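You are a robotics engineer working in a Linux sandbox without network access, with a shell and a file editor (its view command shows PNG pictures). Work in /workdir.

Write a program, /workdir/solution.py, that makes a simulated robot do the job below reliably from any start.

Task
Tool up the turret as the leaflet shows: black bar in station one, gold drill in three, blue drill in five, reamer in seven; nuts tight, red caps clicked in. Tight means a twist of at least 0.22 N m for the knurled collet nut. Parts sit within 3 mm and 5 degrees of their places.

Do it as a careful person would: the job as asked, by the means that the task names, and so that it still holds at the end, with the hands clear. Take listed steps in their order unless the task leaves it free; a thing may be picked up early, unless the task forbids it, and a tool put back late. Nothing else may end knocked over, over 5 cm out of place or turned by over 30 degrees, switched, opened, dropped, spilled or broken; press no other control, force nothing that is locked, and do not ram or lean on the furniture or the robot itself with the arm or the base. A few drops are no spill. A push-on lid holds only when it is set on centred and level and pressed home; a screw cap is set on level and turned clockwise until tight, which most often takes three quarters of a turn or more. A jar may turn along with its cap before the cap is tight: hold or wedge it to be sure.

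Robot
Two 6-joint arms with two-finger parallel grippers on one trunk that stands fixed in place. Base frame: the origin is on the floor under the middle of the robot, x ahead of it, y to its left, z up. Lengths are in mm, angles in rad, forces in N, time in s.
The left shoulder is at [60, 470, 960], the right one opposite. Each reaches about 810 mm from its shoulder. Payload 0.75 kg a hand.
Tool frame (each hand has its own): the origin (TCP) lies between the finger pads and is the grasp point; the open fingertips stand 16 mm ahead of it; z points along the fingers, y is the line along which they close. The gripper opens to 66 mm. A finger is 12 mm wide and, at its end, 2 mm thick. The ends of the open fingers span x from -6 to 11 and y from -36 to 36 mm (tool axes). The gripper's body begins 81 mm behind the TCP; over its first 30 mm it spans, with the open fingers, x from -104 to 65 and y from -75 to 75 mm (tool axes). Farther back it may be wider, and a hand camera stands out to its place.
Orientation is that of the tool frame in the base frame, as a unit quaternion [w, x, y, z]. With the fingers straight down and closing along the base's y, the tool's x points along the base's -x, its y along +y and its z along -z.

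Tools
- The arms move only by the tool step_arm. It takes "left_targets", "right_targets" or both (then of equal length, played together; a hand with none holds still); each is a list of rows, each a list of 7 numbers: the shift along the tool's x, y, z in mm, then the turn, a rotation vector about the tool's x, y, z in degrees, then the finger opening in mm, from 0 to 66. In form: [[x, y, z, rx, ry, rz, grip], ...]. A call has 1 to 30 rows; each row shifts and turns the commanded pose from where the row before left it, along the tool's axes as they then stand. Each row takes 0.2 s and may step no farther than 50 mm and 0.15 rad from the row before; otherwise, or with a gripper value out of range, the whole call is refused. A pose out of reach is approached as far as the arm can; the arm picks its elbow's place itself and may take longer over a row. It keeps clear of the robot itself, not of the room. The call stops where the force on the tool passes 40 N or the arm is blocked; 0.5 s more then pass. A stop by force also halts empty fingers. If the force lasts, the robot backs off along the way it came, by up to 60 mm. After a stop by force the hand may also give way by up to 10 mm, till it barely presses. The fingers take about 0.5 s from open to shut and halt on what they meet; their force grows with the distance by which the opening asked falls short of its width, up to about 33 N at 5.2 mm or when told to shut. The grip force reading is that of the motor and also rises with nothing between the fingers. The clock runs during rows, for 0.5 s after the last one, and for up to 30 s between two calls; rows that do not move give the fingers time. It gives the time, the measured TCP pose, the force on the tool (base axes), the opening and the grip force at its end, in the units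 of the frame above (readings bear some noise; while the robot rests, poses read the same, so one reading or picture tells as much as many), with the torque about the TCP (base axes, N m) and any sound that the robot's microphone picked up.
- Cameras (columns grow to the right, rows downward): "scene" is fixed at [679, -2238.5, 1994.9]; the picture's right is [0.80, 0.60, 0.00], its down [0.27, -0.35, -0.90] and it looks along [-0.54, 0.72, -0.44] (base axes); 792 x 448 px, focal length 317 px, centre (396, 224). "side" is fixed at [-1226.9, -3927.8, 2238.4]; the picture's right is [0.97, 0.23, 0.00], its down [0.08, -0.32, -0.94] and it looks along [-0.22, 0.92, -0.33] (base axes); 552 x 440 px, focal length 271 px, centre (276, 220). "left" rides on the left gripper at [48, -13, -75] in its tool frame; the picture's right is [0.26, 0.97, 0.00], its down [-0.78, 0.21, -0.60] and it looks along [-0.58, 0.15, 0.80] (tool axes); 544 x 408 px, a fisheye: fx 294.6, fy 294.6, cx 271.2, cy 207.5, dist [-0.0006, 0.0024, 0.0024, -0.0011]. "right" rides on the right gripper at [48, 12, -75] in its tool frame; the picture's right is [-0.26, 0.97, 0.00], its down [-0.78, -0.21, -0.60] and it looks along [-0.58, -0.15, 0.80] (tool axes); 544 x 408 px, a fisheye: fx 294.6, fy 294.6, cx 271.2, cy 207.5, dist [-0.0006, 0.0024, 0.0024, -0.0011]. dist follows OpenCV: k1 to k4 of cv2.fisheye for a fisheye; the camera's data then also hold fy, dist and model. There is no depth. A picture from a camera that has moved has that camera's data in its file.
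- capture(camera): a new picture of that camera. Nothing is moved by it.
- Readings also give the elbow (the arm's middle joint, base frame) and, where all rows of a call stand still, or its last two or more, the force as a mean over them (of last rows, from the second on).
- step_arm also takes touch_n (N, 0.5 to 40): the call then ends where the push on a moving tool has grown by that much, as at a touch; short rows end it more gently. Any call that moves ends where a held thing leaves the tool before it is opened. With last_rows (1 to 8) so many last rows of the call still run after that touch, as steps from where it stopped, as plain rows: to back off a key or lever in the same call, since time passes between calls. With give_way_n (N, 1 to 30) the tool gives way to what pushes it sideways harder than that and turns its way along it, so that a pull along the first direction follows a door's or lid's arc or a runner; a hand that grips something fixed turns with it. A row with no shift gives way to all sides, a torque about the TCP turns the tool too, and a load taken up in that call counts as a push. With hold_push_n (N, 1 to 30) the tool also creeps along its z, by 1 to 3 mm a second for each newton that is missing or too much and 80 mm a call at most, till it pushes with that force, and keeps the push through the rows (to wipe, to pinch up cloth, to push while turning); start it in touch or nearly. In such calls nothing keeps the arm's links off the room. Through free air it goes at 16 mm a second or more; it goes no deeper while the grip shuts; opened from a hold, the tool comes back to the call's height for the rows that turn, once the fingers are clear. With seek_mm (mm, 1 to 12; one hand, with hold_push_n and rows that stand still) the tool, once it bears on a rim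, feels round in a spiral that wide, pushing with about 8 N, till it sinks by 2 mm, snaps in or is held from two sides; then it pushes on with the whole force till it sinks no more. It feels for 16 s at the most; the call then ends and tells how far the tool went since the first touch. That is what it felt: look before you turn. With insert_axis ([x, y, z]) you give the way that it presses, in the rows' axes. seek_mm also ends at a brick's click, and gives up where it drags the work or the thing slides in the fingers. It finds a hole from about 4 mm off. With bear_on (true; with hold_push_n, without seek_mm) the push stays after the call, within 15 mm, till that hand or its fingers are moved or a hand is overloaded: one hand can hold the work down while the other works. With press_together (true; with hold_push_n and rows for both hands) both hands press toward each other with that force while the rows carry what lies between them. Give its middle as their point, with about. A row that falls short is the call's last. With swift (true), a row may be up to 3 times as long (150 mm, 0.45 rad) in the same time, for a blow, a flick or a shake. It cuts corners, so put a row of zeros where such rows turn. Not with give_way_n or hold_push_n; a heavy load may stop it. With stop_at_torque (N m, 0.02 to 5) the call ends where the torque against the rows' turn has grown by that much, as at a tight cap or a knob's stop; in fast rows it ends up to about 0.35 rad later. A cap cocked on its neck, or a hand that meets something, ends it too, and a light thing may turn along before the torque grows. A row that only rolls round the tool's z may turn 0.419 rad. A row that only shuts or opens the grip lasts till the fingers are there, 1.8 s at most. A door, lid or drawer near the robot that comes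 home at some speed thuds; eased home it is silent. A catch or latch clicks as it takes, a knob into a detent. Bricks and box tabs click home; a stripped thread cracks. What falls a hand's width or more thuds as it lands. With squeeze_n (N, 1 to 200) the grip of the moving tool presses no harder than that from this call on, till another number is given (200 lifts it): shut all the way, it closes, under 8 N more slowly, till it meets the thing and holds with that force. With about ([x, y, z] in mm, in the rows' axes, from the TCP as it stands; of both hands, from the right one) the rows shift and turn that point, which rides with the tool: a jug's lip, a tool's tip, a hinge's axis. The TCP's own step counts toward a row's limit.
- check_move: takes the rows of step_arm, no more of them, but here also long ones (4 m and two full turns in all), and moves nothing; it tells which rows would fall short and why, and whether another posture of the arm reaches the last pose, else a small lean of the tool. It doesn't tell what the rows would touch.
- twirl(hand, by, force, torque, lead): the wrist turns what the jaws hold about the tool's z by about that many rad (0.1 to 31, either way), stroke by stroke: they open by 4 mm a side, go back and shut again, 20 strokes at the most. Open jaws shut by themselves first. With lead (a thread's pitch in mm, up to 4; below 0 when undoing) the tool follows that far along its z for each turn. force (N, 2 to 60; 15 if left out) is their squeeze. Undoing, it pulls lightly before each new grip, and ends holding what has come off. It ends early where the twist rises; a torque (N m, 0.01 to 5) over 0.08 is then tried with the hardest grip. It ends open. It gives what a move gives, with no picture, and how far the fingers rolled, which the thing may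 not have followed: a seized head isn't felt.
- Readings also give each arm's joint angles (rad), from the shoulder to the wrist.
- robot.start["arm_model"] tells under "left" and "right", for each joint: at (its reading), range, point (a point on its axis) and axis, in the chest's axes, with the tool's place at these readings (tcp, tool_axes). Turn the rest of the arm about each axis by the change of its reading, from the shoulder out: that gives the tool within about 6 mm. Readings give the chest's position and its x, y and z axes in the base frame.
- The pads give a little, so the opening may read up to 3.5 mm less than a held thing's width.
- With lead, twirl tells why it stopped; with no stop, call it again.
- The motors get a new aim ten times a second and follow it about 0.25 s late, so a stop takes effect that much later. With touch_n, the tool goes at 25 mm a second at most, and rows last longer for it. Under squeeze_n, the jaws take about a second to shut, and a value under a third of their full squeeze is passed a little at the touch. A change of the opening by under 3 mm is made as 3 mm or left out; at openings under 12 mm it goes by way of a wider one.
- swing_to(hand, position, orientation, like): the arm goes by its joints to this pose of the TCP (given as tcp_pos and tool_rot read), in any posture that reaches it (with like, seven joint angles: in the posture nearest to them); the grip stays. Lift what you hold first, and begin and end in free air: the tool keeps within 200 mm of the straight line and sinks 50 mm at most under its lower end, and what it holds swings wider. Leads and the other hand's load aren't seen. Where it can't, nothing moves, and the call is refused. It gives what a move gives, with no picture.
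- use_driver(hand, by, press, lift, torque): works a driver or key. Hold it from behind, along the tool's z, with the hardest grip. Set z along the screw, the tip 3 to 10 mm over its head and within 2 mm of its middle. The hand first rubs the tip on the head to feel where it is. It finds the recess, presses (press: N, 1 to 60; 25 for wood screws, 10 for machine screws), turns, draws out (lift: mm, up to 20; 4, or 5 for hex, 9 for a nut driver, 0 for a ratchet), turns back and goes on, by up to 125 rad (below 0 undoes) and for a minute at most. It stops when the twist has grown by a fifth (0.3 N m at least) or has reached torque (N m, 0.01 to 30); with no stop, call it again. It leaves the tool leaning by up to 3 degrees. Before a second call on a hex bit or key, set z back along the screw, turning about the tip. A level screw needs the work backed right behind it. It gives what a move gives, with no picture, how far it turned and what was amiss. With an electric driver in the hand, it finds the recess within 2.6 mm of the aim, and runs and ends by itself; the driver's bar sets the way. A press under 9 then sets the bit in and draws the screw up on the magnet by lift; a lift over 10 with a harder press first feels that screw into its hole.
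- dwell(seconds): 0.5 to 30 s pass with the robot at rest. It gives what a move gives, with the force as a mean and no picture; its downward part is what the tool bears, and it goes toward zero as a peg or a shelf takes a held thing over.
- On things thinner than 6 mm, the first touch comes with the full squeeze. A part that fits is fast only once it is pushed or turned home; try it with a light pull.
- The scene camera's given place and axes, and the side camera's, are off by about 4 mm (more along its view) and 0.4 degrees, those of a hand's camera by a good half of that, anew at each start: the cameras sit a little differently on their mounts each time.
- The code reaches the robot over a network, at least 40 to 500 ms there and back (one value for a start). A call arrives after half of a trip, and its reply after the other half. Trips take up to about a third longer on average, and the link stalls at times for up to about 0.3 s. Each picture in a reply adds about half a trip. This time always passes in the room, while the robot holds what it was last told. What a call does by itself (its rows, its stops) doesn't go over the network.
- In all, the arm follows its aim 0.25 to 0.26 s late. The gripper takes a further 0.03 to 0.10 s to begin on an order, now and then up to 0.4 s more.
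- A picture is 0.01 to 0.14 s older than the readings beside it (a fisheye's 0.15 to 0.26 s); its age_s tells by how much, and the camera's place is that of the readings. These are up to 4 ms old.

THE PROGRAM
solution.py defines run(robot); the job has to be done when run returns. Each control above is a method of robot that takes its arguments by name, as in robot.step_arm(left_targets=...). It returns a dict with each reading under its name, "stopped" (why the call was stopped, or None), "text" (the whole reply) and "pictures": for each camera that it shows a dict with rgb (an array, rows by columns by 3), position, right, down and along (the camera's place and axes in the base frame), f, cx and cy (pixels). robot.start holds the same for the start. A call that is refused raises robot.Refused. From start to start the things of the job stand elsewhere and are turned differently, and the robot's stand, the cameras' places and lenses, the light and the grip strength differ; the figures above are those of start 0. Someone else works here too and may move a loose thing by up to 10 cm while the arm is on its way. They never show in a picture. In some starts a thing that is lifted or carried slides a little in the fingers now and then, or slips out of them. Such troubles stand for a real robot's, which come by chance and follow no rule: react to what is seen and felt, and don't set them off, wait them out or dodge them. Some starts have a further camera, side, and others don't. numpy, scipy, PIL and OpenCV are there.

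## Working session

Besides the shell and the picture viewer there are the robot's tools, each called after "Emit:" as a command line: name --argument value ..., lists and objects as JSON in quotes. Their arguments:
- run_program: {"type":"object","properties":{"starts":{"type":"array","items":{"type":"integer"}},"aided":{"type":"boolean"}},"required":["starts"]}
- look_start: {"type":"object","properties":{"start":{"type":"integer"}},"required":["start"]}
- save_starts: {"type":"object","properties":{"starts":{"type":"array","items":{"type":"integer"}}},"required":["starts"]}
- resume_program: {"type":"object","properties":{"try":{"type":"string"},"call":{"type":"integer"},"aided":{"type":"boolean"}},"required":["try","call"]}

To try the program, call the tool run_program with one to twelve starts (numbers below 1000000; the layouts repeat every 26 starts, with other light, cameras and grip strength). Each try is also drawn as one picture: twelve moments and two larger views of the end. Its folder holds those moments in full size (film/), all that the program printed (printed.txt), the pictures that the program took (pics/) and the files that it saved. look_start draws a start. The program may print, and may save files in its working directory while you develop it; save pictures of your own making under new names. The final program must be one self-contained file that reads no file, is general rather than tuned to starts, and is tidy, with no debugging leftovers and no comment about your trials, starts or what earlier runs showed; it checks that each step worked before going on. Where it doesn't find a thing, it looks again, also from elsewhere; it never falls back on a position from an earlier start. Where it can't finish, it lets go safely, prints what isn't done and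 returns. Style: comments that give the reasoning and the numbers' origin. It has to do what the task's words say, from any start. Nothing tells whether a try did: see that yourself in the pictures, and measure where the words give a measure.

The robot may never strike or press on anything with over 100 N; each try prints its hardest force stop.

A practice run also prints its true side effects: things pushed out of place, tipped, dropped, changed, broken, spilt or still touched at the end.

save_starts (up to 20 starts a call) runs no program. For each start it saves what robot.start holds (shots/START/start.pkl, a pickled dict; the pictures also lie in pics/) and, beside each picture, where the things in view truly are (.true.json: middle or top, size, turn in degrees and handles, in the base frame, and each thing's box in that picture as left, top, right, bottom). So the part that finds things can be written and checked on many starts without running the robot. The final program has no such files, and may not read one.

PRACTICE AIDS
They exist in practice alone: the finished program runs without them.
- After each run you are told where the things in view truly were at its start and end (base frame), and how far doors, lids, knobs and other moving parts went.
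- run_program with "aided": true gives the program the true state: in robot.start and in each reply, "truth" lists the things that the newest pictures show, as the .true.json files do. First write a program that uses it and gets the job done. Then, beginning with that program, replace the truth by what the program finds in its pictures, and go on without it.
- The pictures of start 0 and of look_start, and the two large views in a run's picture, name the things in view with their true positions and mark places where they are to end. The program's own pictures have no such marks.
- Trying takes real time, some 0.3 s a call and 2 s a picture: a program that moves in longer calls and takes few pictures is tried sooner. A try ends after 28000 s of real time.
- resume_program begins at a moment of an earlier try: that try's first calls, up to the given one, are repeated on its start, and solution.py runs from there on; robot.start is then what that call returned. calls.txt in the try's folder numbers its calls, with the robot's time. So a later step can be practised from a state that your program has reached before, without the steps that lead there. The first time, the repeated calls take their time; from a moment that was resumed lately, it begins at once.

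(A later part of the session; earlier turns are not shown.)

```bash
cd /workdir; cat src/k_job.py
```

```text
# ------------------------------------------------------------------------------------ the job
class Step:
    """One part's place in the turret: how deep its foot goes into the station, or into an earlier part."""

    def __init__(self, kind, number, depth, into=None, over=None):
        self.kind, self.number, self.depth, self.into, self.over = kind, number, depth, into, over
        self.part = None
        self.done = self.clicked = False
        self.failures = 0

    def __str__(self):
        return f"the {self.kind.name} of station {self.number}"

    @property
    def ready(self):
        return all(step.done for step in (self.into, self.over) if step)

    def mouth(self, bench):
        if self.into is None:
            return Mouth(bench(station(self.number)))
        below = self.into.part
        return Mouth((below.pose if below else self.into.pose(bench))(UP * self.into.kind.length), below)

    def pose(self, bench):
        return Pose(self.mouth(bench).point - UP * self.depth)

    def is_home(self, bench, pose):
        """Whether a part with this pose is down in its seat; a nut may also be anywhere on its thread."""
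        height = pose.p[2] - self.pose(bench).p[2]
        return -2.2 - THREAD_LENGTH * (self.kind is NUT) < height < 2.2

    def accept(self, part):
        self.part, part.step = part, self

    def site(self, bench, solids):
        mouth = self.mouth(bench)
        if self.over:
            # The nut is narrowest at its top, which meets the tool's end when the foot is this far past it.
            mouth = Mouth(self.over.part.pose(UP * (self.over.kind.length - 20)), self.over.part, guides=False)
        return Site(self.kind, self.pose(bench), solids, mouth)


def leaflet_steps():
    """The steps in the leaflet's order. The depths are those of the parts' shanks and bores."""
    caps = [Step(CAP, number, 14.5) for number in (2, 4, 6, 8)]
    holders = [Step(COLLET_HOLDER, number, SHANK) for number in (7, 3)]
    collets = [Step(COLLET, holder.number, 25.0, holder) for holder in holders]
    tools = [Step(kind, collet.number, 38.0, collet) for kind, collet in zip((REAMER, GOLD_DRILL), collets)]
    nuts = [Step(NUT, holder.number, 3.0, holder, tool) for holder, tool in zip(holders, tools)]
    borers = [Step(BORING_HOLDER, number, SHANK) for number in (5, 1)]
    sleeves = [Step(SLEEVE, borer.number, 29.0, borer) for borer in borers]
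    bars = [Step(kind, sleeve.number, 39.0, sleeve) for kind, sleeve in zip((BLUE_DRILL, BLACK_BAR), sleeves)]
    return caps + holders + collets + tools + nuts + borers + sleeves + bars


# A computation that breaks down, as on a picture that shows nothing of use, is one more trouble.
MISHAPS = (Trouble, ArithmeticError, LookupError, ValueError, TypeError, AttributeError, cv2.error)
MOST_FAILURES = 7
AWKWARD = 7.0  # a cost above this means a stretched arm or little room


class Job:
    def __init__(self, robot):
        self.rig = Rig(robot)
        self.scout = Scout(self.rig)
        self.steps = leaflet_steps()
        self.carry = None
        self.lost = 0  # parts that a thorough search has not brought to light
        self.stocktakings = 0

    @property
    def loose(self):
        return [part for part in self.scout.parts if not part.step]

    @property
    def slots(self):
        """Holes for a tool to stand in, as mouth and depth: its rack's, and collets and sleeves that are empty."""
        bench, depth = self.scout.bench, RACKS["tool rack"][1] - TOOL_SLOTS[0][2]
        return [(Mouth(bench(slot + UP * depth)), depth) for slot in TOOL_SLOTS] + [
            (step.mouth(bench), step.depth) for step in self.steps if step.kind in TOOLS and step.ready and not step.part]

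    def neighbours(self, part, count):
        """The part itself and so many of the loose ones nearest to it."""
        return sorted(self.loose, key=lambda other: norm(other.middle - part.middle))[:count + 1]

    def source(self, part, more=()):
        return Site(part.kind, part.pose, self.scout.solids([part]) + list(more))

    def fit_at(self, step, views, highest):
        """The best fit of the step's part on its axis, from its seat up to that much higher."""
        pose, solids = step.pose(self.scout.bench), self.scout.solids([step.part, self.carry and self.carry.part])
        doubt = np.diag(spread([0.8, 0.8, 2.0], 1.0) ** 2)
        fits = [Fit(step.kind, pose.shifted(UP * up), doubt, views, solids)
                for up in np.arange(-THREAD_LENGTH * (step.kind is NUT), highest, 3.0)]
        return max(fits, key=lambda fit: fit.merit + 0.08 * step.is_home(self.scout.bench, fit.pose))

    def review(self, views):
        """Brings what is known about the turret up to date."""
        scout = self.scout
        for step in reversed(self.steps):
            # What lies under another part hardly shows, but it is there as long as that one is.
            covered = any(other.part and step in (other.into, other.over) for other in self.steps)
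            if step.part and not covered and scout.is_gone(step.part, views):
                scout.parts.remove(step.part)
                step.part, step.done = None, False
        for step in self.steps:
            if step.ready and not step.part and step.kind in scout.missing():
                near = views_of(step.mouth(scout.bench).point + 10 * UP, views, scout.solids())
                fit = near and self.fit_at(step, near, step.depth + 6)
                if fit and fit.merit > SURE:
                    scout.parts.append(Part(step.kind, fit.pose))
                    if step.is_home(scout.bench, fit.pose) and (step.clicked or step.kind is not CAP):
                        step.accept(scout.parts[-1])

    def take_stock(self):
        """Finds all the parts anew; while some are missing, it looks again from elsewhere."""
        scout, views, self.carry = self.scout, [], None
        self.stocktakings += 1
        for distance, swing, effort in ((320, 0.25 * (self.stocktakings % 3 - 1), 60), (270, 0.5, 90), (250, -0.5, 200)):
            views += scout.survey(distance, swing)
            scout.find_leaflet(views)
            scout.parts = [part for part in scout.parts if part.step]
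            self.review(views)
            scout.find_loose(views, [Pose(mouth.point - UP * depth) for mouth, depth in self.slots], effort)
            if len(scout.missing()) <= self.lost:
                break
        self.lost = len(scout.missing())

    def best_way(self, parts, site_for, best=None, anyhow=False):
        """The cheapest way for one of the parts to its site: cost, first carry, part and site; or None."""
        for part in parts:
            site, source = site_for(part), self.source(part)
            source = makeshift(self.rig, source) if anyhow else source
            way = first_leg(self.rig, source, site, self.slots, best[0] if best else math.inf)
            best = (*way, part, site) if way else best
        return best

    def move(self, part, leg):
        self.carry = Carry(self.scout, part, leg.hold)
        self.carry.take(leg.source, leg.taking)
        self.carry.put(leg.target, leg.target.options[leg.hold.key])

    def set_aside(self, part, neighbour=None):
        """Moves a part to where it can still be taken when the turret is complete, and the neighbour too."""
        bench, best = self.scout.bench, None
        source = self.source(part)
        built = [rod for step in self.steps if step.kind is not part.kind for rod in step.kind.rods(step.pose(bench))]
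        for site in standing_rests(part.kind, bench, source.solids + built * part.kind.stands, self.slots):
            later = taking_cost(self.rig, site)
            if neighbour and later < AWKWARD:
                solids = self.scout.solids([part, neighbour]) + part.solids(site.pose)
                later = max(later, taking_cost(self.rig, Site(neighbour.kind, neighbour.pose, solids)) / 2)
            way = later < AWKWARD and norm(site.pose.p - part.pose.p) > 20 and first_leg(
                self.rig, source, site, [], best[0] - later if best else math.inf)
            best = (way[0] + later, way[1]) if way else best
        if best:
            self.move(part, best[1])
        return bool(best)

    def drag(self, part, cost, limit):
        """Drags a part over the table to where taking it costs less, with a tool dipped into its bore.

        The limit is on the cost of reaching it with the tool. Returns whether the part was dragged.
        """
        scout = self.scout
        if not part.kind.bore or part.pose.R[2, 2] < 0.99 or abs(part.pose.p[2] - scout.bench.p[2]) > 1:
            return False
        dipped = Pose(part.pose(UP * (part.kind.length - DIP)))
        for _ in range(3):
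            way = self.best_way([stick for stick in self.loose if stick.kind in TOOLS],
                                lambda stick: Site(stick.kind, dipped, scout.solids([stick]), limit=limit))
            if way is None:
                break
            _, leg, stick, site = way
            if leg.target is not site:
                self.move(stick, leg)
                continue
            end = best_drag(self.rig, leg, Site(part.kind, part.pose, scout.solids([part, stick])), cost - LEG_COST)
            if end is None:
                break
            self.carry = Carry(scout, stick, leg.hold)
            self.carry.take(leg.source, leg.taking)
            self.carry.bring_over(site, site.options[leg.hold.key])
            self.carry.drag(part, end)
            self.carry.put_away(self.slots)
            return True
        return False

    def draw_near(self):
        """Parts behind the turret can only be got at while it is still low, so they are seen to early."""
        for part in self.loose:
            cost = taking_cost(self.rig, Site(part.kind, part.pose, self.scout.solids(self.loose)))
            if cost > 2 * AWKWARD:
                self.drag(part, cost, AWKWARD + 1)

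    def candidates(self, step):
        """The loose parts that a step can use. One that is already part of the way in is the one to go on with."""
        parts, place = [part for part in self.loose if part.kind is step.kind], step.pose(self.scout.bench).p
        return [part for part in parts if norm((part.middle - place)[:2]) < 8] or parts

    def make_way(self, step):
        """Moves aside the parts that lie on the step's place, or that it would put out of reach."""
        pose = step.pose(self.scout.bench)
        balls, rods = placed(step.kind.balls, pose), step.kind.rods(pose)
        for part in self.loose:
            if self.candidates(step) == [part]:
                continue
            if min(clearance(balls + [0, 0, up, 0], part.solids()) for up in (0, 20, 40)) < 4:
                if not self.set_aside(part):
                    raise Trouble(f"a {part.kind.name} is in the way")
            elif norm((part.middle - pose.p)[:2]) < 230 and part.kind.stands:
                after = taking_cost(self.rig, self.source(part, rods))
                if after > AWKWARD and after > taking_cost(self.rig, self.source(part)) + 0.5:
                    self.set_aside(part)

    def uncover(self, part):
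        """Makes a part easier to take, by moving a neighbour or dragging it off; returns whether it could."""
        cost = taking_cost(self.rig, self.source(part))
        for other in self.neighbours(part, 5)[1:]:
            freed = taking_cost(self.rig, Site(part.kind, part.pose, self.scout.solids([part, other])))
            if other.kind.stands and freed + LEG_COST < cost and self.set_aside(other, part):
                return True
        return cost > 2 * AWKWARD and self.drag(part, cost, math.inf)

    def shove(self, part):
        """Pushes a part that the fingers cannot get round to where they can, or makes room for that; returns whether it could."""
        if part.kind.lowest(part.pose)[2] > self.scout.bench.p[2] + 4:
            return False
        for other in self.neighbours(part, 3):
            best = best_shove(self.rig, Site(part.kind, part.pose, self.scout.solids([part, other])))
            if best and other is part:
                shove(self.scout, part, *best)
                self.take_stock()
                return True
            if best and self.set_aside(other):
                return True
        return False

    def fetch(self, step):
        """Brings the handiest part of its kind to the step's place."""
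        def site_for(part):
            return step.site(self.scout.bench, self.scout.solids([part]))

        for _ in range(6):
            parts = self.candidates(step)
            best = self.best_way(parts, site_for)
            if (best is None or best[0] > 2 * LEG_COST) and any(map(self.uncover, parts)):
                continue
            if best is None or best[0] > 5 * LEG_COST:
                best = self.best_way(parts, site_for, best, anyhow=True)
            if best is None and any(map(self.shove, parts)):
                continue
            if best is None:
                raise Trouble("there is no way to fetch it" if parts else "it is not to be found")
            _, leg, part, target = best
            try:
                self.move(part, leg)
            finally:
                if self.carry.site is target:
                    step.clicked = self.carry.clicked
            if leg.target is target:
                return part
        raise Trouble("it is still on its way")

    def screw_on(self, step):
        scout, seat = self.scout, step.pose(self.scout.bench).shifted(-UP * THREAD_LENGTH)
        fit = self.fit_at(step, run_down(scout, step.part, seat), 13)
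        step.part.pose = fit.pose
        if fit.merit < PRESENT or fit.pose.p[2] > seat.p[2] + 2.5:
            raise Trouble("it has not come down its thread")
        tighten(scout, step.part, seat)

    def do(self, step):
        scout = self.scout
        if step.part is None:
            # The right hand can pass a tool to the left one only once there is a collet to stand it in.
            if step.failures < 2 and (step is self.steps[0] or step.kind in TOOLS):
                self.draw_near()
            self.make_way(step)
            part = self.fetch(step)
            fit = self.fit_at(step, [scout.look(self.carry.hand)], 13)
            part.pose = fit.pose
            if fit.merit < PRESENT or not step.is_home(scout.bench, fit.pose):
                raise Trouble("it is not seen in its seat")
            if step.kind is CAP and not step.clicked:
                raise Trouble("it has not clicked in")
            step.accept(part)
        if step.kind is NUT:
            self.screw_on(step)
        step.done = True

    def free_hand(self, hand):
        """Puts down what the hand holds, or lets go of what it grips."""
        rig, arm = self.rig, self.rig.arms[hand]
        for _ in range(3):
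            if arm.load and self.carry.holds and self.carry.lifted:
                try:
                    self.carry.put_away(self.slots)
                except MISHAPS as trouble:
                    rig.note_setback()
                    print(f"Putting down the {self.carry.kind.name}: {trouble}.")
        if arm.load and self.carry.holds:
            # A part that has not come up is still over its place, and is best left there for another way.
            arm.weak |= not self.carry.lifted and arm.q[2] < STRETCHED
            self.carry.lower(self.scout.bench.p[2])
        if arm.load or arm.grip == 0:
            let_go(rig, hand, arm.opening + 14, bool(self.carry and self.carry.approach and self.carry.approach.steep))

    def withdraw(self):
        """Gets both hands empty and out of the way; returns whether that worked."""
        for attempt in range(4):
            try:
                for hand in HANDS:
                    self.free_hand(hand)
                for hand in HANDS[::(-1) ** attempt]:
                    if attempt > 1:
                        self.rig.glide(hand, backed_off(self.rig.tool(hand), 15).shifted(15 * UP), rest=1)
                    self.scout.park(hand)
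                return True
            except MISHAPS as trouble:
                print(f"Withdrawing: {trouble}.")
        return False

    def work(self):
        """Does the steps in their order. After any trouble the whole bench is looked over again."""
        known, checked, mishaps = False, False, 0
        while mishaps < 6:
            step = None
            try:
                if not self.scout.calibrated:
                    self.scout.find_bench()
                if not known:
                    self.take_stock()
                    known = True
                # A step that keeps failing waits for the others; they may clear the way for it.
                step = min((step for step in self.steps if step.ready and not step.done and step.failures < MOST_FAILURES),
                           key=lambda step: step.failures // 4, default=None)
                if step:
                    checked = False
                    self.do(step)
                elif checked:
                    return
                else:
                    checked, self.carry = True, None
                    self.review(self.scout.round_turret())
                    known = len(self.scout.missing()) <= self.lost
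            except MISHAPS as trouble:
                print(f"At {step}: {trouble}." if step else f"Looking round: {trouble}.")
                if step:
                    step.failures += 1
                else:
                    mishaps += 1
                known = isinstance(trouble, Surprise)
                self.rig.note_setback()
                mishaps += not self.withdraw()


def run(robot):
    job = Job(robot)
    job.work()
    job.withdraw()
    left = [str(step) for step in job.steps if not step.done]
    print("Not done: " + "; ".join(left) + "." if left else "The turret is tooled up.")
```

```bash
cd /workdir; cat src/j_hands.py
```

```text
# --------------------------------------------------------------------------- handling the parts
LOOKING_HEIGHT = 18.0  # with the foot this far over a mouth, the camera sees both
ENTRY_TRIES = 4


def giving(hand, q, point):
    """How the joints give when a point of the tool is pushed straight up, for each mm that it rises."""
    lever = jacobian(hand, q, forward(hand, q)(point))[2]
    way = lever * [1, 1, 1, 3, 3, 3]  # the wrist's joints are about three times as soft
    return way / (way @ lever)


def close_on(rig, kind, hold, tool, steep=False):
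    """Comes in from the backed-off pose and shuts the fingers on the part."""
    hand = hold.hand
    # Each move starts from where the last one truly ended, so short ones keep to the line.
    for distance in (28, 12):
        rig.glide(hand, backed_off(tool, distance, steep), rest=1)
    rig.settle(hand, tool, hold.pad, (1.0, 1.2), 4)
    rig.set_grip(hand, 0)
    # The pads give by up to 3.5 mm.
    if not -4.5 < rig.arms[hand].opening - grip_width(kind, hold.height) < 2.5:
        raise Trouble(f"the fingers did not close on the {kind.name}")


def let_go(rig, hand, opening, steep=False):
    """Opens and backs off."""
    rig.relax(hand)
    rig.set_grip(hand, opening)
    rig.arms[hand].load = None
    tool = rig.tool(hand)
    for distance in (12, 26, BACK_OFF) if steep else (12, BACK_OFF):
        rig.glide(hand, backed_off(tool, distance, steep), rest=1)


def shove(scout, part, hand, first, shift):
    """Comes down behind a part with the fingers shut, and pushes it along."""
    rig = scout.rig
    scout.park(OTHER[hand])
    rig.set_grip(hand, 0)
    scout.travel(hand, rig.calibration.joints(hand, backed_off(first, steep=True)), rest=2)
    first = scout.for_arm(scout.look(hand), first)
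    for height in (28, 14, 5, 0):
        rig.glide(hand, backed_off(first, height, steep=True), rest=1)
    # Short steps keep to the line and give the part no speed. The last one goes back, to get off it.
    shares = np.linspace(0, 1, math.ceil(norm(shift) / 8))
    for share in (*shares[1:], shares[-2]):
        rig.glide(hand, first.shifted(share * shift), rest=1)
    part.pose = part.pose.shifted(shift)
    let_go(rig, hand, 0, steep=True)
    rig.set_grip(hand, OPEN)


class Carry:
    """One part in one hand, from taking it to letting it go."""

    def __init__(self, scout, part, hold):
        self.scout, self.rig, self.part, self.hold = scout, scout.rig, part, hold
        self.hand, self.arm, self.kind = hold.hand, scout.rig.arms[hold.hand], part.kind
        self.view = None  # the newest one; it tells what the arm's readings are off by hereabouts
        self.site = self.approach = None
        self.lifted = False
        self.clicks = self.rig.clicks

    @property
    def clicked(self):
        return self.rig.clicks > self.clicks

    @property
    def holds(self):
        return self.arm.opening > self.kind.radius_at(0) / 2

    def take(self, site, approach):
        scout, rig, part, hand, hold = self.scout, self.rig, self.part, self.hand, self.hold
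        scout.park(OTHER[hand])
        rig.attempt, self.approach = [(site.pose.p, hold)], approach
        views = [scout.look_at(hand, part.middle, 250)]
        if views[0]:
            scout.check_unmoved(views[0])
        rig.set_grip(hand, approach.opening)
        ready = backed_off(hold.tool(site.pose, approach.spin), steep=approach.steep)
        scout.travel(hand, rig.calibration.joints(hand, ready), rest=2)
        self.view = scout.look(hand)
        scout.check_unmoved(self.view)
        scout.confirm(part, [view for view in views + [self.view] if view])
        moved = Pose(part.pose.p, turn_onto(site.pose.R[:, 2], part.pose.R[:, 2]) @ site.pose.R)
        close_on(rig, self.kind, hold, scout.for_arm(self.view, hold.tool(moved, approach.spin)), approach.steep)
        # Shutting has centred the part between the fingers and squared it to them.
        grasp = rig.tool(hand).inv() @ scout.for_arm(self.view, part.pose)
        axis, pad = grasp.R[:, 2], grasp(UP * hold.height)
        part.grasp = grasp.turned(turn_onto(axis, axis * [1, 0, 1]), pad).shifted(-pad * [0, 1, 0])
        part.pose, self.arm.load = None, part
        self.rise(site.lift)
        self.lifted = True
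        self.look()

    def rise(self, height):
        """Goes straight up.

        Where the part lags, by its weight or because it binds, the next step is led the way that the
        joints give. The pull is then straight up, and does not cock the part in its hole.
        """
        rig, hand = self.rig, self.hand
        start, risen, lag, stalls = rig.tool(hand), 0.0, 0.0, 0
        for _ in range(round(height / 8) + 10):
            if risen > height - 3:
                return
            up = min(risen + (8 if lag or risen < 4 else 16), height)
            path = rig.line(hand, rig.tool(hand), start.shifted(UP * (up - lag)))
            if lag and stalls > 3 and self.arm.q[2] < STRETCHED:
                # A stretched, loaded shoulder sticks hard and takes a long lead. A correction would
                # turn the elbow's friction round meanwhile, which reads as a force and stops the arm.
                path, lag = [self.arm.q], 24.0
            rig.follow(hand, [q + lag * giving(hand, q, self.hold.pad) for q in path])
            risen = rig.tool(hand).p[2] - start.p[2]
            lag, stalls = (min(up - risen, 8.0), stalls + 1) if up - risen > 4 else (0.0, stalls)
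        raise Trouble(f"the {self.kind.name} does not come up")

    def look(self):
        """Takes a picture and finds how the part sits in the fingers."""
        part = self.part
        view = self.view = self.scout.look(self.hand)
        if not self.holds:
            raise Trouble(f"the {self.kind.name} has left the fingers")
        pose, solids = view.tool @ part.grasp, self.scout.solids()
        R = np.kron(np.eye(2), view.tool.R)
        # Between the pads it can slide and pivot, but hardly leave their middle plane.
        doubt = R @ np.diag(spread([1.5, 0.5, 1.5], [1.5, 3, 1.5]) ** 2) @ R.T
        fit = Fit(self.kind, pose, doubt, [view], solids, (8, 5, 3, 2))
        if fit.agrees < 0.5:
            pad, axis = view.tool(self.hold.pad), pose.R[:, 2]
            slid = [pose.shifted(-slide * axis).turned(turn(view.tool.R[:, 1] * pivot * DEG), pad)
                    for slide in np.arange(-10, max(self.kind.length + 4 - (pad - pose.p) @ axis, 16), 5)
                    for pivot in range(-32, 33, 8)]
            # A bar's sides fit at any slide. Too short a one is the safer error: the foot then bears early.
            best = max((Fit(self.kind, start, 4 * doubt, [view], solids, (8, 5, 3, 2)) for start in slid),
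                       key=lambda other: other.agrees - norm(other.pose.p - pose.p) / 700)
            fit = best if best.agrees > max(0.45, fit.agrees + 0.12) else fit
        if fit.agrees > 0.35:
            part.grasp = view.tool.inv() @ fit.pose
        view.blockers += part.solids(view.tool @ part.grasp)
        return fit

    def tool_for(self, foot):
        """The tool's pose that has the part's foot there and its axis as the site wants it."""
        grasp, R = self.part.grasp, self.hold.tool(self.site.pose, self.approach.spin).R
        R = turn_onto(R @ grasp.R[:, 2], self.site.pose.R[:, 2]) @ R
        return self.scout.for_arm(self.view, Pose(foot - R @ grasp.p, R))

    def foot(self):
        """Where the part's foot is by the arm's readings."""
        return self.scout.for_arm(self.view, Pose(np.zeros(3))).inv()(self.rig.tool(self.hand)(self.part.grasp.p))

    def bring_over(self, site, approach):
        held = Hold.of(self.hand, self.part.grasp)
        self.site, self.approach, self.rig.attempt = site, approach, [(site.pose.p, self.hold)]
        if abs(held.lean - self.hold.lean) > 5 * DEG or abs(held.height - self.hold.height) > 4:
            self.hold, self.approach = held, best_approach(self.rig, held, site)
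            if self.approach is None:
                raise Trouble(f"the {self.kind.name} has shifted too far in the fingers")
        over = self.tool_for(site.pose.p + UP * site.lift)
        self.scout.travel(self.hand, self.rig.calibration.joints(self.hand, over), rest=1)

    def put(self, site, approach):
        """Brings the part to the site and lets it go there."""
        self.bring_over(site, approach)
        if site.mouth:
            self.insert(site.mouth, site.pose.p)
        else:
            self.set_down(site.pose.p)
        self.part.pose = site.pose
        let_go(self.rig, self.hand, self.approach.opening, self.approach.steep)

    def set_down(self, foot, mouth=None):
        self.hover(foot)
        self.feel_down(self.find_mouth(mouth, foot), 0.0, 0)
        self.lower(foot[2])

    def insert(self, mouth, foot):
        """Gets the part through the mouth and down to its seat."""
        # Pushing would only cock a part that binds. From 10 mm in, its weight takes it home once it is let go.
        slides = mouth.guides and self.kind is not CAP
        rim, near_enough = 0.0, mouth.point[2] - foot[2] - 10 if slides else 6.0
        for attempt in range(ENTRY_TRIES):
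            self.hover(mouth.point)
            point = self.find_mouth(mouth, mouth.point)
            # A picture tells least along the line of sight. If the foot has come to bear higher or
            # lower than the rim should be, then that is how far off it is along that line.
            sight = point - self.view.camera.p
            point = point + sight / sight[2] * rim * (attempt % 2)
            entered = self.feel_down(point, 5.0, 12)
            if entered:
                if mouth.guides:
                    self.lower(foot[2], near_enough if slides else 2.5)
                else:
                    self.set_down(foot, mouth)
                if self.kind is CAP and self.foot()[2] < foot[2] + 9:
                    self.click_in()
                # A foot that has gone on well past its seat is beside the hole.
                if self.clicked or -6 < self.foot()[2] - foot[2] < near_enough:
                    return
            rim = 0.0 if entered else float(np.clip(self.foot()[2] - mouth.point[2], -5, 5))
            self.rig.relax(self.hand)
            self.rise(max(mouth.point[2] + 8 - self.foot()[2], 8))
        raise Trouble(f"the {self.kind.name} does not go in")

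    def put_away(self, slots):
        """Sets the part down wherever that is easiest with the hold that it has."""
        bench, solids = self.scout.bench, self.scout.solids()
        self.rig.relax(self.hand)
        self.rise(lift_to_clear(self.kind, self.rig.tool(self.hand) @ self.part.grasp, solids))
        self.look()
        self.hold = Hold.of(self.hand, self.part.grasp)
        for sites in (standing_rests(self.kind, bench, solids, slots), lying_rests(self.kind, bench, solids)):
            sites = [site for site in sites if best_approach(self.rig, self.hold, site)]
            if sites:
                site = min(sites, key=lambda other: other.options[self.hold.key].cost)
                return self.put(site, site.options[self.hold.key])
        raise Trouble(f"there is no place for the {self.kind.name}")

    def find_mouth(self, mouth, point):
        """Where a point on a mouth's axis truly is: the part that forms it has some play in its own seat."""
        if mouth is None or mouth.part is None:
            return point
        fit = self.scout.refit(mouth.part, [self.view], SEATED)
        return (fit.pose @ mouth.part.pose.inv())(point) if fit.agrees > PRESENT else point

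    def hover(self, point):
        """Brings the foot to where the camera sees both it and the point below, and looks."""
        self.rig.relax(self.hand)
        goal = point + UP * LOOKING_HEIGHT
        # Short moves keep to the line. The last one goes down, as will all that follow.
        for up in np.arange(max(self.foot()[2] - goal[2] - 14, 10), 7, -14):
            self.rig.glide(self.hand, self.tool_for(goal + UP * up), rest=1)
        self.rig.glide(self.hand, self.tool_for(goal), rest=1)
        before = self.part.grasp
        self.look()
        pivoted = angle_between(before.R[:, 2], self.part.grasp.R[:, 2])
        if pivoted > 15 * DEG or norm(before.p - self.part.grasp.p) > LOOKING_HEIGHT:
            raise Trouble(f"the {self.kind.name} has slipped in the fingers")
        if pivoted > 1.5 * DEG:
            self.rig.glide(self.hand, self.tool_for(goal), rest=1)

    def sink(self, move):
        """A step down. As long as the foot follows, it bears on nothing, and the command has no lead."""
        before = self.foot()[2]
        self.rig.shift(self.hand, move)
        if self.foot()[2] < before + min(0.5 * move[2], -1.2):
            self.arm.aim = None

    def feel_down(self, point, depth, rubs):
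        """Steers the foot down to a point and tells whether it got that much deeper.

        The joints stick and slip, so the foot comes down about a millimetre off, which is what the
        chamfers only just catch. Where it lands on the rim, it is rubbed round there with some 4 N,
        in a spiral that slowly widens to meet what the picture had wrong.
        """
        rubbed = 0
        for _ in range(rubs + 24):
            foot, lead = self.foot(), self.arm.lead
            if foot[2] < point[2] - depth + 1:
                return True
            bears = lead[2] < (-8 if foot[2] < point[2] + 3 else -16)
            rubbed += bears
            if rubbed > rubs or norm(lead[:2]) > 10:
                break
            aim = point + 0.55 * math.sqrt(max(rubbed - 3, 0)) * flat(2.4 * rubbed)
            down = 0.0 if bears else np.clip((foot[2] - point[2]) / 3, 2.5, 5)
            self.sink(np.r_[(0.8 if bears else 0.5) * (aim - foot)[:2], -down])
        return False

    def drag(self, other, end):
        """Dips the held tool into the bore of a loose part and draws that along to the end place."""
        top = UP * other.kind.length
        # Rubbing on the rim would only push the part about, so each try comes down afresh.
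        for attempt in range(16):
            self.hover(other.pose(top))
            fit = self.scout.refit(other, [self.view], STANDING)
            other.pose = fit.pose if fit.agrees > PRESENT else other.pose
            if self.feel_down(other.pose(top) + 0.5 * math.sqrt(attempt) * flat(2.4 * attempt), DIP, 0):
                break
        else:
            raise Trouble(f"the {self.kind.name} does not go into the {other.kind.name}")
        self.rig.relax(self.hand)
        for place in np.linspace(other.pose.p, end, math.ceil(norm(end - other.pose.p) / 12) + 1)[1:]:
            self.rig.glide(self.hand, self.tool_for(place + top - UP * DIP), rest=1)
        other.pose = Pose(self.foot() * [1, 1, 0] + UP * end[2])
        self.rise(DIP + 15)

    def lower(self, level, within=2.5):
        """Goes on down till the part bears on something, as a rule with its foot within so much of that level."""
        for _ in range(24):
            if self.arm.force[2] < -5:
                self.arm.aim = None  # it still pulls up, so all that has been taken back is the lead of a lift
            left, lead = self.foot()[2] - level, -self.arm.lead[2]
            # Short of its level, a lead alone may be the friction of a stretched arm.
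            stuck = lead > 26 or (lead > 12 and self.arm.force[2] > 14)
            if stuck or (left < within and lead > 5) or left < -10:
                return
            self.sink(-UP * np.clip(left - lead, 3, 10))

    def click_in(self):
        """Presses till the cap snaps in. The soft joints give the 15 to 20 N when led 10 to 30 mm deeper."""
        for _ in range(10):
            if self.clicked or norm(self.arm.force) > 36:
                return
            hand, q, foot = self.hand, self.arm.q, self.part.grasp.p
            self.rig.shift(hand, -4 * jacobian(hand, q, forward(hand, q)(foot))[:3] @ giving(hand, q, foot))


# ------------------------------------------------------------------------------------ the nuts
PITCH, THREAD_LENGTH = 1.5, 6.0  # the nut comes down by this much in a turn, and in all
NUT_GRIP, NUT_OPENING = 15.0, 56.0
SPIN_STEP = 10 * DEG
# A lead of the soft first joint pushes the nut sideways with a steady 13 to 17 N (much more counts as a
# blocked arm). The holder's shank then bears with 3.5 times that on its bore; with friction of 0.55 at a
# radius of 10 mm, and with its weight, it holds 0.35 N m or more. Leaning the hand that way adds to it.
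WEDGING_LEAD, WEDGING_LEAN = 0.115, 4 * DEG
TIGHT, WRIST_FRICTION = 0.22, 0.15  # N m; the latter is what the hand reads when it turns a loose nut


def stances(rig, hold, site):
    """For each spin round the nut: what speaks against holding it so, and the posture; or None."""
    own, solids, found = hand_balls(hold.hand, NUT_OPENING), site.nearby(330), []
    for spin in np.arange(36) * SPIN_STEP:
        tool = hold.tool(site.pose, spin)
        postures = postures_for(rig, hold.hand, [tool, backed_off(tool)])
        gap = -1.0
        if postures:
            swept = [placed(own, backed_off(tool, distance)) for distance in (0, BACK_OFF / 2, BACK_OFF)]
            gap = clearance(np.vstack(swept + [link_balls(links(hold.hand, postures[0])[1])]), solids, 7.0)
        found.append((ill_repute(rig, hold, site) + strain(postures[0]) + 2.5 * (7.0 - gap), postures[0]) if gap > 1.5 else None)
    return found


def strokes(rig, site, lengths):
    """The clockwise strokes, of so many steps, that there is room for: their cost, hold, first spin and angle."""
    for hold in (Hold(hand, lean * DEG, NUT_GRIP) for hand in HANDS for lean in range(0, 71, 10)):
        found = stances(rig, hold, site)
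        for length in lengths:
            for first in range(36):
                arc = [found[(first - k) % 36] for k in range(length + 1)]
                if all(arc) and all(np.abs(a[1] - b[1]).max() < 0.5 for a, b in zip(arc, arc[1:])):
                    yield max(cost for cost, _ in arc), hold, first * SPIN_STEP, length * SPIN_STEP


class Spanner:
    """One hand that turns a nut, stroke by stroke."""

    def __init__(self, scout, nut, seat, lengths, drawback):
        """Picks the best stroke; drawback tells from its hand, first spin and angle what else speaks against one."""
        options = strokes(scout.rig, Site(NUT, seat, scout.solids([nut])), lengths)
        best = min(options, key=lambda option: option[0] + drawback(option[1].hand, *option[2:]), default=None)
        if best is None:
            raise Trouble("there is no room to turn the nut")
        _, self.hold, self.spin, self.stroke = best
        self.scout, self.rig, self.nut, self.hand = scout, scout.rig, nut, self.hold.hand
        self.arm, self.view = self.rig.arms[self.hand], None
        self.side = 0  # that to which it wedges the holder: 1 is the left as seen from the shoulder
        self.rig.attempt = [(seat.p, self.hold)]

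    def tool(self, turned, sunk=0.0):
        """The tool's pose when it has turned so far through a stroke."""
        tool = self.hold.tool(Pose(self.nut.pose.p - UP * sunk), self.spin - turned)
        return self.scout.for_arm(self.view, tool) if self.view else tool

    def arrive(self):
        self.scout.park(OTHER[self.hand])
        self.rig.set_grip(self.hand, NUT_OPENING)
        self.scout.travel(self.hand, self.rig.calibration.joints(self.hand, backed_off(self.tool(0.0))), rest=2)
        self.view = self.scout.look(self.hand)
        close_on(self.rig, NUT, self.hold, self.tool(0.0))

    def posture(self, turned, sunk):
        tool, inward = self.tool(turned, sunk), flat(heading(SHOULDER[self.hand] - self.nut.pose.p))
        tool = tool.turned(turn(inward * self.side * WEDGING_LEAN), tool(self.hold.pad))
        return self.rig.calibration.joints(self.hand, tool) + MIRROR[self.hand] * self.side * WEDGING_LEAD * np.eye(6)[0]

    def swing(self, first, last, sunk=(0.0, 0.0)):
        count = max(1, math.ceil(abs(last - first) / (7 * DEG)))
        path = [self.posture(*stage) for stage in np.linspace((first, sunk[0]), (last, sunk[1]), count + 1)[1:]]
        if any(map(beyond_reserve, path)):
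            raise Trouble(f"the {self.hand} arm cannot swing round the nut")
        self.rig.follow(self.hand, path, rest=1, pressing=bool(self.side))

    def grip_anew(self, sunk=0.0):
        """Opens at the end of a stroke, swings back and shuts again."""
        self.rig.set_grip(self.hand, NUT_OPENING)
        self.swing(self.stroke, 0.0, (sunk, sunk))
        self.rig.settle(self.hand, self.tool(0.0, sunk), self.hold.pad, (1.2, 1.2), 3)
        self.rig.set_grip(self.hand, 0)

    def twist(self):
        """The clockwise twist on the nut, in N m."""
        lever = (self.rig.tool(self.hand).p - self.nut.pose.p) / 1000
        return (self.arm.moment + cross(lever, self.arm.force))[2] - WRIST_FRICTION

    def wedged_stroke(self, side):
        """A stroke with the holder wedged in its bore; returns the greatest twist."""
        self.side, twists, angles = side, [], np.linspace(0.0, self.stroke, 11)
        self.swing(0.0, 0.0)
        for first, last in zip(angles, angles[1:]):
            self.swing(first, last)
            twists.append(self.twist())
        self.side = 0
        self.swing(self.stroke, self.stroke)
        return max(twists)


def run_down(scout, nut, seat):
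    """Turns the nut down its thread; returns pictures of it afterwards."""
    # Each stroke is one more chance to jog the nut, so few long ones are better.
    spanner = Spanner(scout, nut, seat, (3, 5, 8, 12, 18, 24), lambda hand, spin, stroke: 2 * math.pi / stroke)
    hand, stroke, left = spanner.hand, spanner.stroke, max(nut.pose.p[2] - seat.p[2], 0.0)
    spanner.arrive()
    # The holder is dragged along by up to a tenth of each stroke.
    count = math.ceil(1.1 * left / PITCH * 2 * math.pi / stroke) + 1
    sunk = np.minimum(np.arange(count + 1) * PITCH * stroke / (2 * math.pi), left)
    for k in range(count):
        if k:
            spanner.grip_anew(sunk[k])
        # Bearing down a little lets the thread take.
        spanner.swing(0.0, stroke, (sunk[k] + 1.0, sunk[k + 1] + 1.5))
    let_go(scout.rig, hand, NUT_OPENING)
    # From above, its height is hard to tell.
    views = [scout.look(hand), scout.look_at(hand, nut.middle, 230, leans=(40, 32, 48, 24, 16))]
    return [view for view in views if view]


def tighten(scout, nut, seat):
    """Turns the nut till it has been felt tight in four strokes.

    Left alone, the holder turns along at 0.1 N m, and a second hand cannot always reach it. So it
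    is wedged, to either side in turn: the push then adds to the twist read as often as it takes away.
    """
    def askew(hand, spin, stroke):
        # The push should bear on a pad, and not draw the nut out from between the fingers.
        return 40 * math.sin(spin - stroke / 2 - heading(seat.p - SHOULDER[hand])) ** 2

    spanner, firm = Spanner(scout, nut, seat, (3,), askew), 0
    spanner.arrive()
    for k in range(24):
        firm += spanner.wedged_stroke((-1) ** k) > TIGHT + 0.03
        if firm == 4:
            return let_go(scout.rig, spanner.hand, NUT_OPENING)
        spanner.grip_anew()
    raise Trouble("the nut does not get tight")
```

```bash
cd /workdir; ls runs | tail -14; cat runs/066_start244/printed.txt | tail -30; grep -n "no clear way" runs/066_start244/log.txt | head; cat xlog.py
```

```text
065_start235
065_start236
066_start225
066_start237
066_start238
066_start239
066_start240
066_start241
066_start242
066_start243
066_start244
066_start245
066_start246
066_start251
At the red cap of station 8: a red cap has been moved.
Looking round: the left arm has no clear way.
Looking round: the left arm has no clear way.
Looking round: the left arm has no clear way.
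Looking round: the left arm has no clear way.
The turret is tooled up.
45:PRINT Looking round: the left arm has no clear way. call 230
47:PRINT Looking round: the left arm has no clear way. call 273
49:PRINT Looking round: the left arm has no clear way. call 316
51:PRINT Looking round: the left arm has no clear way. call 359


import pickle,time,resource
resource.setrlimit(resource.RLIMIT_DATA,(1_200_000_000,)*2)
np.set_printoptions(precision=1,suppress=True,linewidth=200)
LOGF=open('log.txt','w')
ROBOT=[None]
def log(*a): print(*a,file=LOGF,flush=True)
class Spy:
    def __init__(s,robot): s._r=robot; s.start=robot.start; s.Refused=robot.Refused; s.n=0; s.last=robot.start; s.truth=[]; s.O=None; ROBOT[0]=s; s.moves=[]
    def __getattr__(s,name):
        def f(**k):
            r=getattr(s._r,name)(**k); s.n+=1; s.last=r
            if name=='capture': s.truth=r.get('truth') or []
            if r.get('stopped') or r.get('heard'): log('      !!',s.n,r.get('stopped'),r.get('heard'))
            if s.O is None:
                d=[t for t in s.truth if t['name']=='twist drill']
                if d: d=d[0]['centre'];s.O=np.array([round((d[0]-60)/5)*5,round((d[1]+192.5)/10)*10,740.])
            return r
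        return f
SAVED=[];SERVO=[]
def wrap_method(cls,name):
    def deco(fn):
        old=getattr(cls,name)
        setattr(cls,name,lambda self,*a,**k: fn(old,self,*a,**k))
    return deco
@wrap_method(Scout,'look')
def _(old,self,hand):
    v=old(self,hand);B=self.bench.inv();R=ROBOT[0];load=self.rig.arms[hand].load
    pic=dict(R.last['pictures'][hand]);pic['jpg']=cv2.imencode('.jpg',pic.pop('rgb'),[cv2.IMWRITE_JPEG_QUALITY,96])[1]
    SAVED.append(dict(hand=hand,pic=pic,q=v.q,opening=v.opening,anchored=v.anchored,camera=P2(B@v.camera),
        mount=P2(self.calibration.mounts[hand]),bench=P2(self.bench),call=R.n,truth=R.truth,O=R.O,
        parts=[(p.kind.name,P2(B@p.pose)) for p in self.parts if p.pose],held=(load.kind.name,P2(load.grasp)) if load else None,
        other=B(v.blockers[0].points) if v.blockers else None,otherr=v.blockers[0].radii if v.blockers else None))
    v.index=len(SAVED)-1
    return v
def save_views(): pickle.dump(SAVED,open('views.pkl','wb'));pickle.dump(SERVO,open('servo.pkl','wb'))
KN={'boring holder':BORING_HOLDER,'collet holder':COLLET_HOLDER,'reducing sleeve':SLEEVE,'spring collet':COLLET,'knurled collet nut':NUT,'blanking cap':CAP,'twist drill':GOLD_DRILL,'boring bar':BLACK_BAR,'reamer':REAMER,'short spot drill':BLUE_DRILL}
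KINDS={k.name:k for k in KN.values()}
def vs_truth(sc,kind,pose):
    R=ROBOT[0]
    c=[t for t in R.truth if KN.get(t['name']) is kind]
    if not c or R.O is None: return ''
    p=sc.bench.inv()(pose(UP*kind.length/2))+R.O
    t=min(c,key=lambda t:norm(t['centre']-p));return 'T%s t%d/%d y%d'%(np.array(t['centre'])-p,t['tilt'],angle_between(pose.R[:,2],UP)/DEG+.5,t['yaw'])
@wrap_method(Rig,'follow')
def _(old,self,hand,path,*a,**k):
    arm=self.arms[hand];q0,aim,way=arm.q.copy(),arm.aim,arm.way.copy()
    try: old(self,hand,path,*a,**k)
    finally: SERVO.append(dict(hand=hand,q0=q0,aim=aim,way0=way,way=arm.way.copy(),goal=path[-1],n=len(path),q=arm.q.copy(),k=k,call=ROBOT[0].n,F=arm.force,M=arm.moment,load=arm.load and arm.load.kind.name))
@wrap_method(Scout,'confirm')
def _(old,self,part,views):
    p0=part.pose;f,g=(fit_at_rest(part.kind,p,views,self.bench,self.solids([part])) for p in (p0,part.kind.end_for_end(p0)))
    log('  confirm v',[v.index for v in views],[int(v.anchored) for v in views],'a%.2f c%.2f flip%.2f'%(f.agrees,f.coloured,credit(g)-credit(f)),'d',f.pose.p-p0.p,vs_truth(self,part.kind,f.pose))
    old(self,part,views)
@wrap_method(Carry,'take')
def _(old,self,site,ap):
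    log('TAKE',self.kind.name,self.hand,'lean %.0f h%.0f spin %.0f open %.0f cost %.1f'%(self.hold.lean/DEG,self.hold.height,ap.spin/DEG,ap.opening,ap.cost)+' STEEP'*ap.steep,self.scout.bench.inv()(site.pose.p),'lift',site.lift,'call',ROBOT[0].n,'t',self.rig.reply['time'])
    old(self,site,ap)
@wrap_method(Carry,'bring_over')
def _(old,self,site,ap):
    log(' PUT',self.scout.bench.inv()(site.pose.p),'spin %.0f cost %.1f'%(ap.spin/DEG,ap.cost)+' STEEP'*ap.steep,'lift',site.lift,'w',self.arm.opening,'call',ROBOT[0].n)
    old(self,site,ap)
@wrap_method(Carry,'look')
def _(old,self,*a):
    g=self.part.grasp;f=old(self,*a);g2=self.part.grasp;v=self.view
    log('  look%s v%d%s'%('@' if a else '',v.index,'' if v.anchored else '(free)'),'a%.2f n%d'%(f.agrees,f.count),'dfoot',v.tool.R@(g2.p-g.p),'dax %.1f'%(angle_between(g.R[:,2],g2.R[:,2])/DEG),'corr',self.scout.for_arm(v,v.tool).p-v.tool.p,
        *(['off',(v.tool@g2).p-self.site.mouth.point] if a else []),vs_truth(self.scout,self.kind,v.tool@g2))
    SAVED[-1]['held']=(self.kind.name,P2(g2))
    return f
@wrap_method(Carry,'find_mouth')
def _(old,self,m,pt):
    p=old(self,m,pt)
    if m and m.part: log('  mouth',p-pt,'a%.2f'%self.scout.refit(m.part,[self.view],SEATED).agrees,vs_truth(self.scout,m.part.kind,m.part.pose.shifted(p-pt)))
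    return p
TRACE=[None]
@wrap_method(Rig,'shift')
def _(old,self,hand,move):
    old(self,hand,move)
    if TRACE[0]: TRACE[0]()
def traced(name,ref):
    @wrap_method(Carry,name)
    def _(old,self,*a):
        out=[]
        def f():
            m=self.foot()-ref(self,*a);out.append('%.1f,%.1f,%.1f(%.0f)'%(*m,self.arm.lead[2]))
        f();TRACE[0]=f;r=None
        try: r=old(self,*a)
        finally: TRACE[0]=None;log('   '+name,r,' '.join(out),'F',self.arm.force,'lead',self.arm.lead,'call',ROBOT[0].n)
        return r
traced('feel_down',lambda s,p,*a:p);traced('lower',lambda s,l,*a:np.r_[(s.site.pose.p if s.site else s.foot())[:2],l]);traced('click_in',lambda s:s.site.pose.p)
@wrap_method(Job,'fit_at')
def _(old,self,step,views,*a):
    f=old(self,step,views,*a)
    if len(views)==1 or f.merit>.4: log(' AT',step,'v',[v.index for v in views],'a%.2f c%.2f n%d'%(f.agrees,f.coloured,f.count),self.scout.bench.inv()(f.pose.p)-station(step.number)*[1,1,0],'home',step.is_home(self.scout.bench,f.pose),vs_truth(self.scout,step.kind,f.pose),'t',self.rig.reply['time'])
    return f
@wrap_method(Job,'review')
def _(old,self,views):
    for step in self.steps:
      if step.part:
        near=views_of(step.part.middle,views,self.scout.solids([step.part]));f=near and self.scout.refit(step.part,near,SEATED)
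        if f: REV.append('%s%d %.2f/%d'%(step.kind.name[:3],step.number,f.merit,f.count))
    old(self,views)
    log('REVIEW',' '.join(REV));REV.clear()
REV=[]
@wrap_method(Job,'take_stock')
def _(old,self):
    old(self);log('STOCK missing',[k.name for k in self.scout.missing()],'odd',[(p.kind.name,self.scout.bench.inv()(p.middle).round(),round(angle_between(p.pose.R[:,2],UP)/DEG)) for p in self.loose if angle_between(p.pose.R[:,2],UP)>3*DEG],'call',ROBOT[0].n)
@wrap_method(Job,'set_aside')
def _(old,self,part,*a):
    log('ASIDE',part.kind.name);r=old(self,part,*a);log('ASIDE',r);return r
_print=print
def print(*a,**k):
    if 'file' in k: return _print(*a,**k)
    _print(*a,**k);log('PRINT',*a,'call',ROBOT[0].n)
    import sys,traceback
    if sys.exc_info()[0] and not isinstance(sys.exc_info()[1],Trouble): log('CRASH',traceback.format_exc())
@wrap_method(Spanner,'arrive')
def _(old,self):
    log('SPANNER',self.hand,'lean %.0f spin %.0f stroke %.0f off %.0f'%(self.hold.lean/DEG,self.spin/DEG,self.stroke/DEG,wrap(self.spin-self.stroke/2-heading(self.nut.pose.p-SHOULDER[self.hand]))/DEG),'call',ROBOT[0].n);old(self)
    log('   ',vs_truth(self.scout,NUT,self.nut.pose),'w',self.arm.opening,rel_yaw(self),'q',(self.arm.q/DEG).round())
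def rel_yaw(sp,capture=False):
    R=ROBOT[0]
    if not R.truth: return ''
    if capture: R.capture(camera=sp.hand)
    p=sp.scout.bench.inv()(sp.nut.pose.p)+R.O;out={t['name'][0]:t for t in R.truth if t['name'] in('collet holder','knurled collet nut') and norm((np.array(t['centre'])-p)[:2])<12}
    n,h=out.get('k'),out.get('c')
    return '[h%s rel %s t%s z%s]'%(h and h['yaw'],n and h and round((n['yaw']-h['yaw']+180)%360-180,1),n and n['tilt'],n and n['centre'][2])
SW=[]
@wrap_method(Spanner,'swing')
def _(old,self,a,b,*r,**k):
    old(self,a,b,*r,**k);arm=self.arm
    if self.side: SW.append((a!=b,self.side,self.twist(),norm(arm.force),-arm.force@unit(cross(UP,self.nut.pose.p-SHOULDER[self.hand]))))
    elif arm.grip==0 and a!=b:
        log('   swing got %.1f'%(wrap(heading(self.rig.tool(self.hand).R[:,1])-heading(self.tool(b).R[:,1]))/DEG),self.rig.tool(self.hand)(self.hold.pad)-self.tool(b)(self.hold.pad),'F',arm.force,'tw %.2f'%self.twist())
@wrap_method(Spanner,'wedged_stroke')
def _(old,self,side):
    SW.clear();r=None
    try: r=old(self,side);return r
    finally:
        ramp=[s for s in SW if not s[0]];go=[s for s in SW if s[0]]
        log('   wedge',r and '%.2f'%r,'lead %.2f tw0 %.2f push %.0f>%.0f maxF %.0f'%(SW[-1][1],ramp[-1][2],ramp[-1][4],SW[-1][4],max(s[3] for s in SW)) if ramp else '',' '.join('%.2f'%s[2] for s in go),'w',self.arm.opening,rel_yaw(self,True),'call',ROBOT[0].n)
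def dump_state(job,tag):
    R=ROBOT[0];pickle.dump(dict(get_state(job),O=R.O),open(f'state_{tag}.pkl','wb'));log('STATE',tag,'call',R.n,'t',job.rig.reply['time'])
def load_state(job,path):
    st=pickle.load(open(path,'rb'));set_state(job,st);ROBOT[0].O=st['O']
COUNT=[0]
@wrap_method(Job,'do')
def _(old,self,step):
    dump_state(self,str(COUNT[0]));COUNT[0]+=1;log('DO',step,step.number,'f',step.failures);old(self,step)
@wrap_method(Carry,'drag')
def _(old,self,other,end):
    B=self.scout.bench.inv();log('DRAG',other.kind.name,B(other.pose.p),B(end),'call',ROBOT[0].n);old(self,other,end);log('DRAGGED',B(other.pose.p))
_shove=shove
def shove(scout,part,hand,first,shift):
    log('SHOVE',part.kind.name,hand,scout.bench.inv()(first.p),first.R[:,2],shift,'call',ROBOT[0].n);_shove(scout,part,hand,first,shift)
_makeshift=makeshift
def makeshift(rig,site):
    r=_makeshift(rig,site);log('MAKESHIFT',site.kind.name,len(site.holds));return r
@wrap_method(Scout,'close_ups')
def _(old,self,t):
    r=old(self,t);log('CLOSE',self.bench.inv()(t),[v.index for v in r]);return r
```

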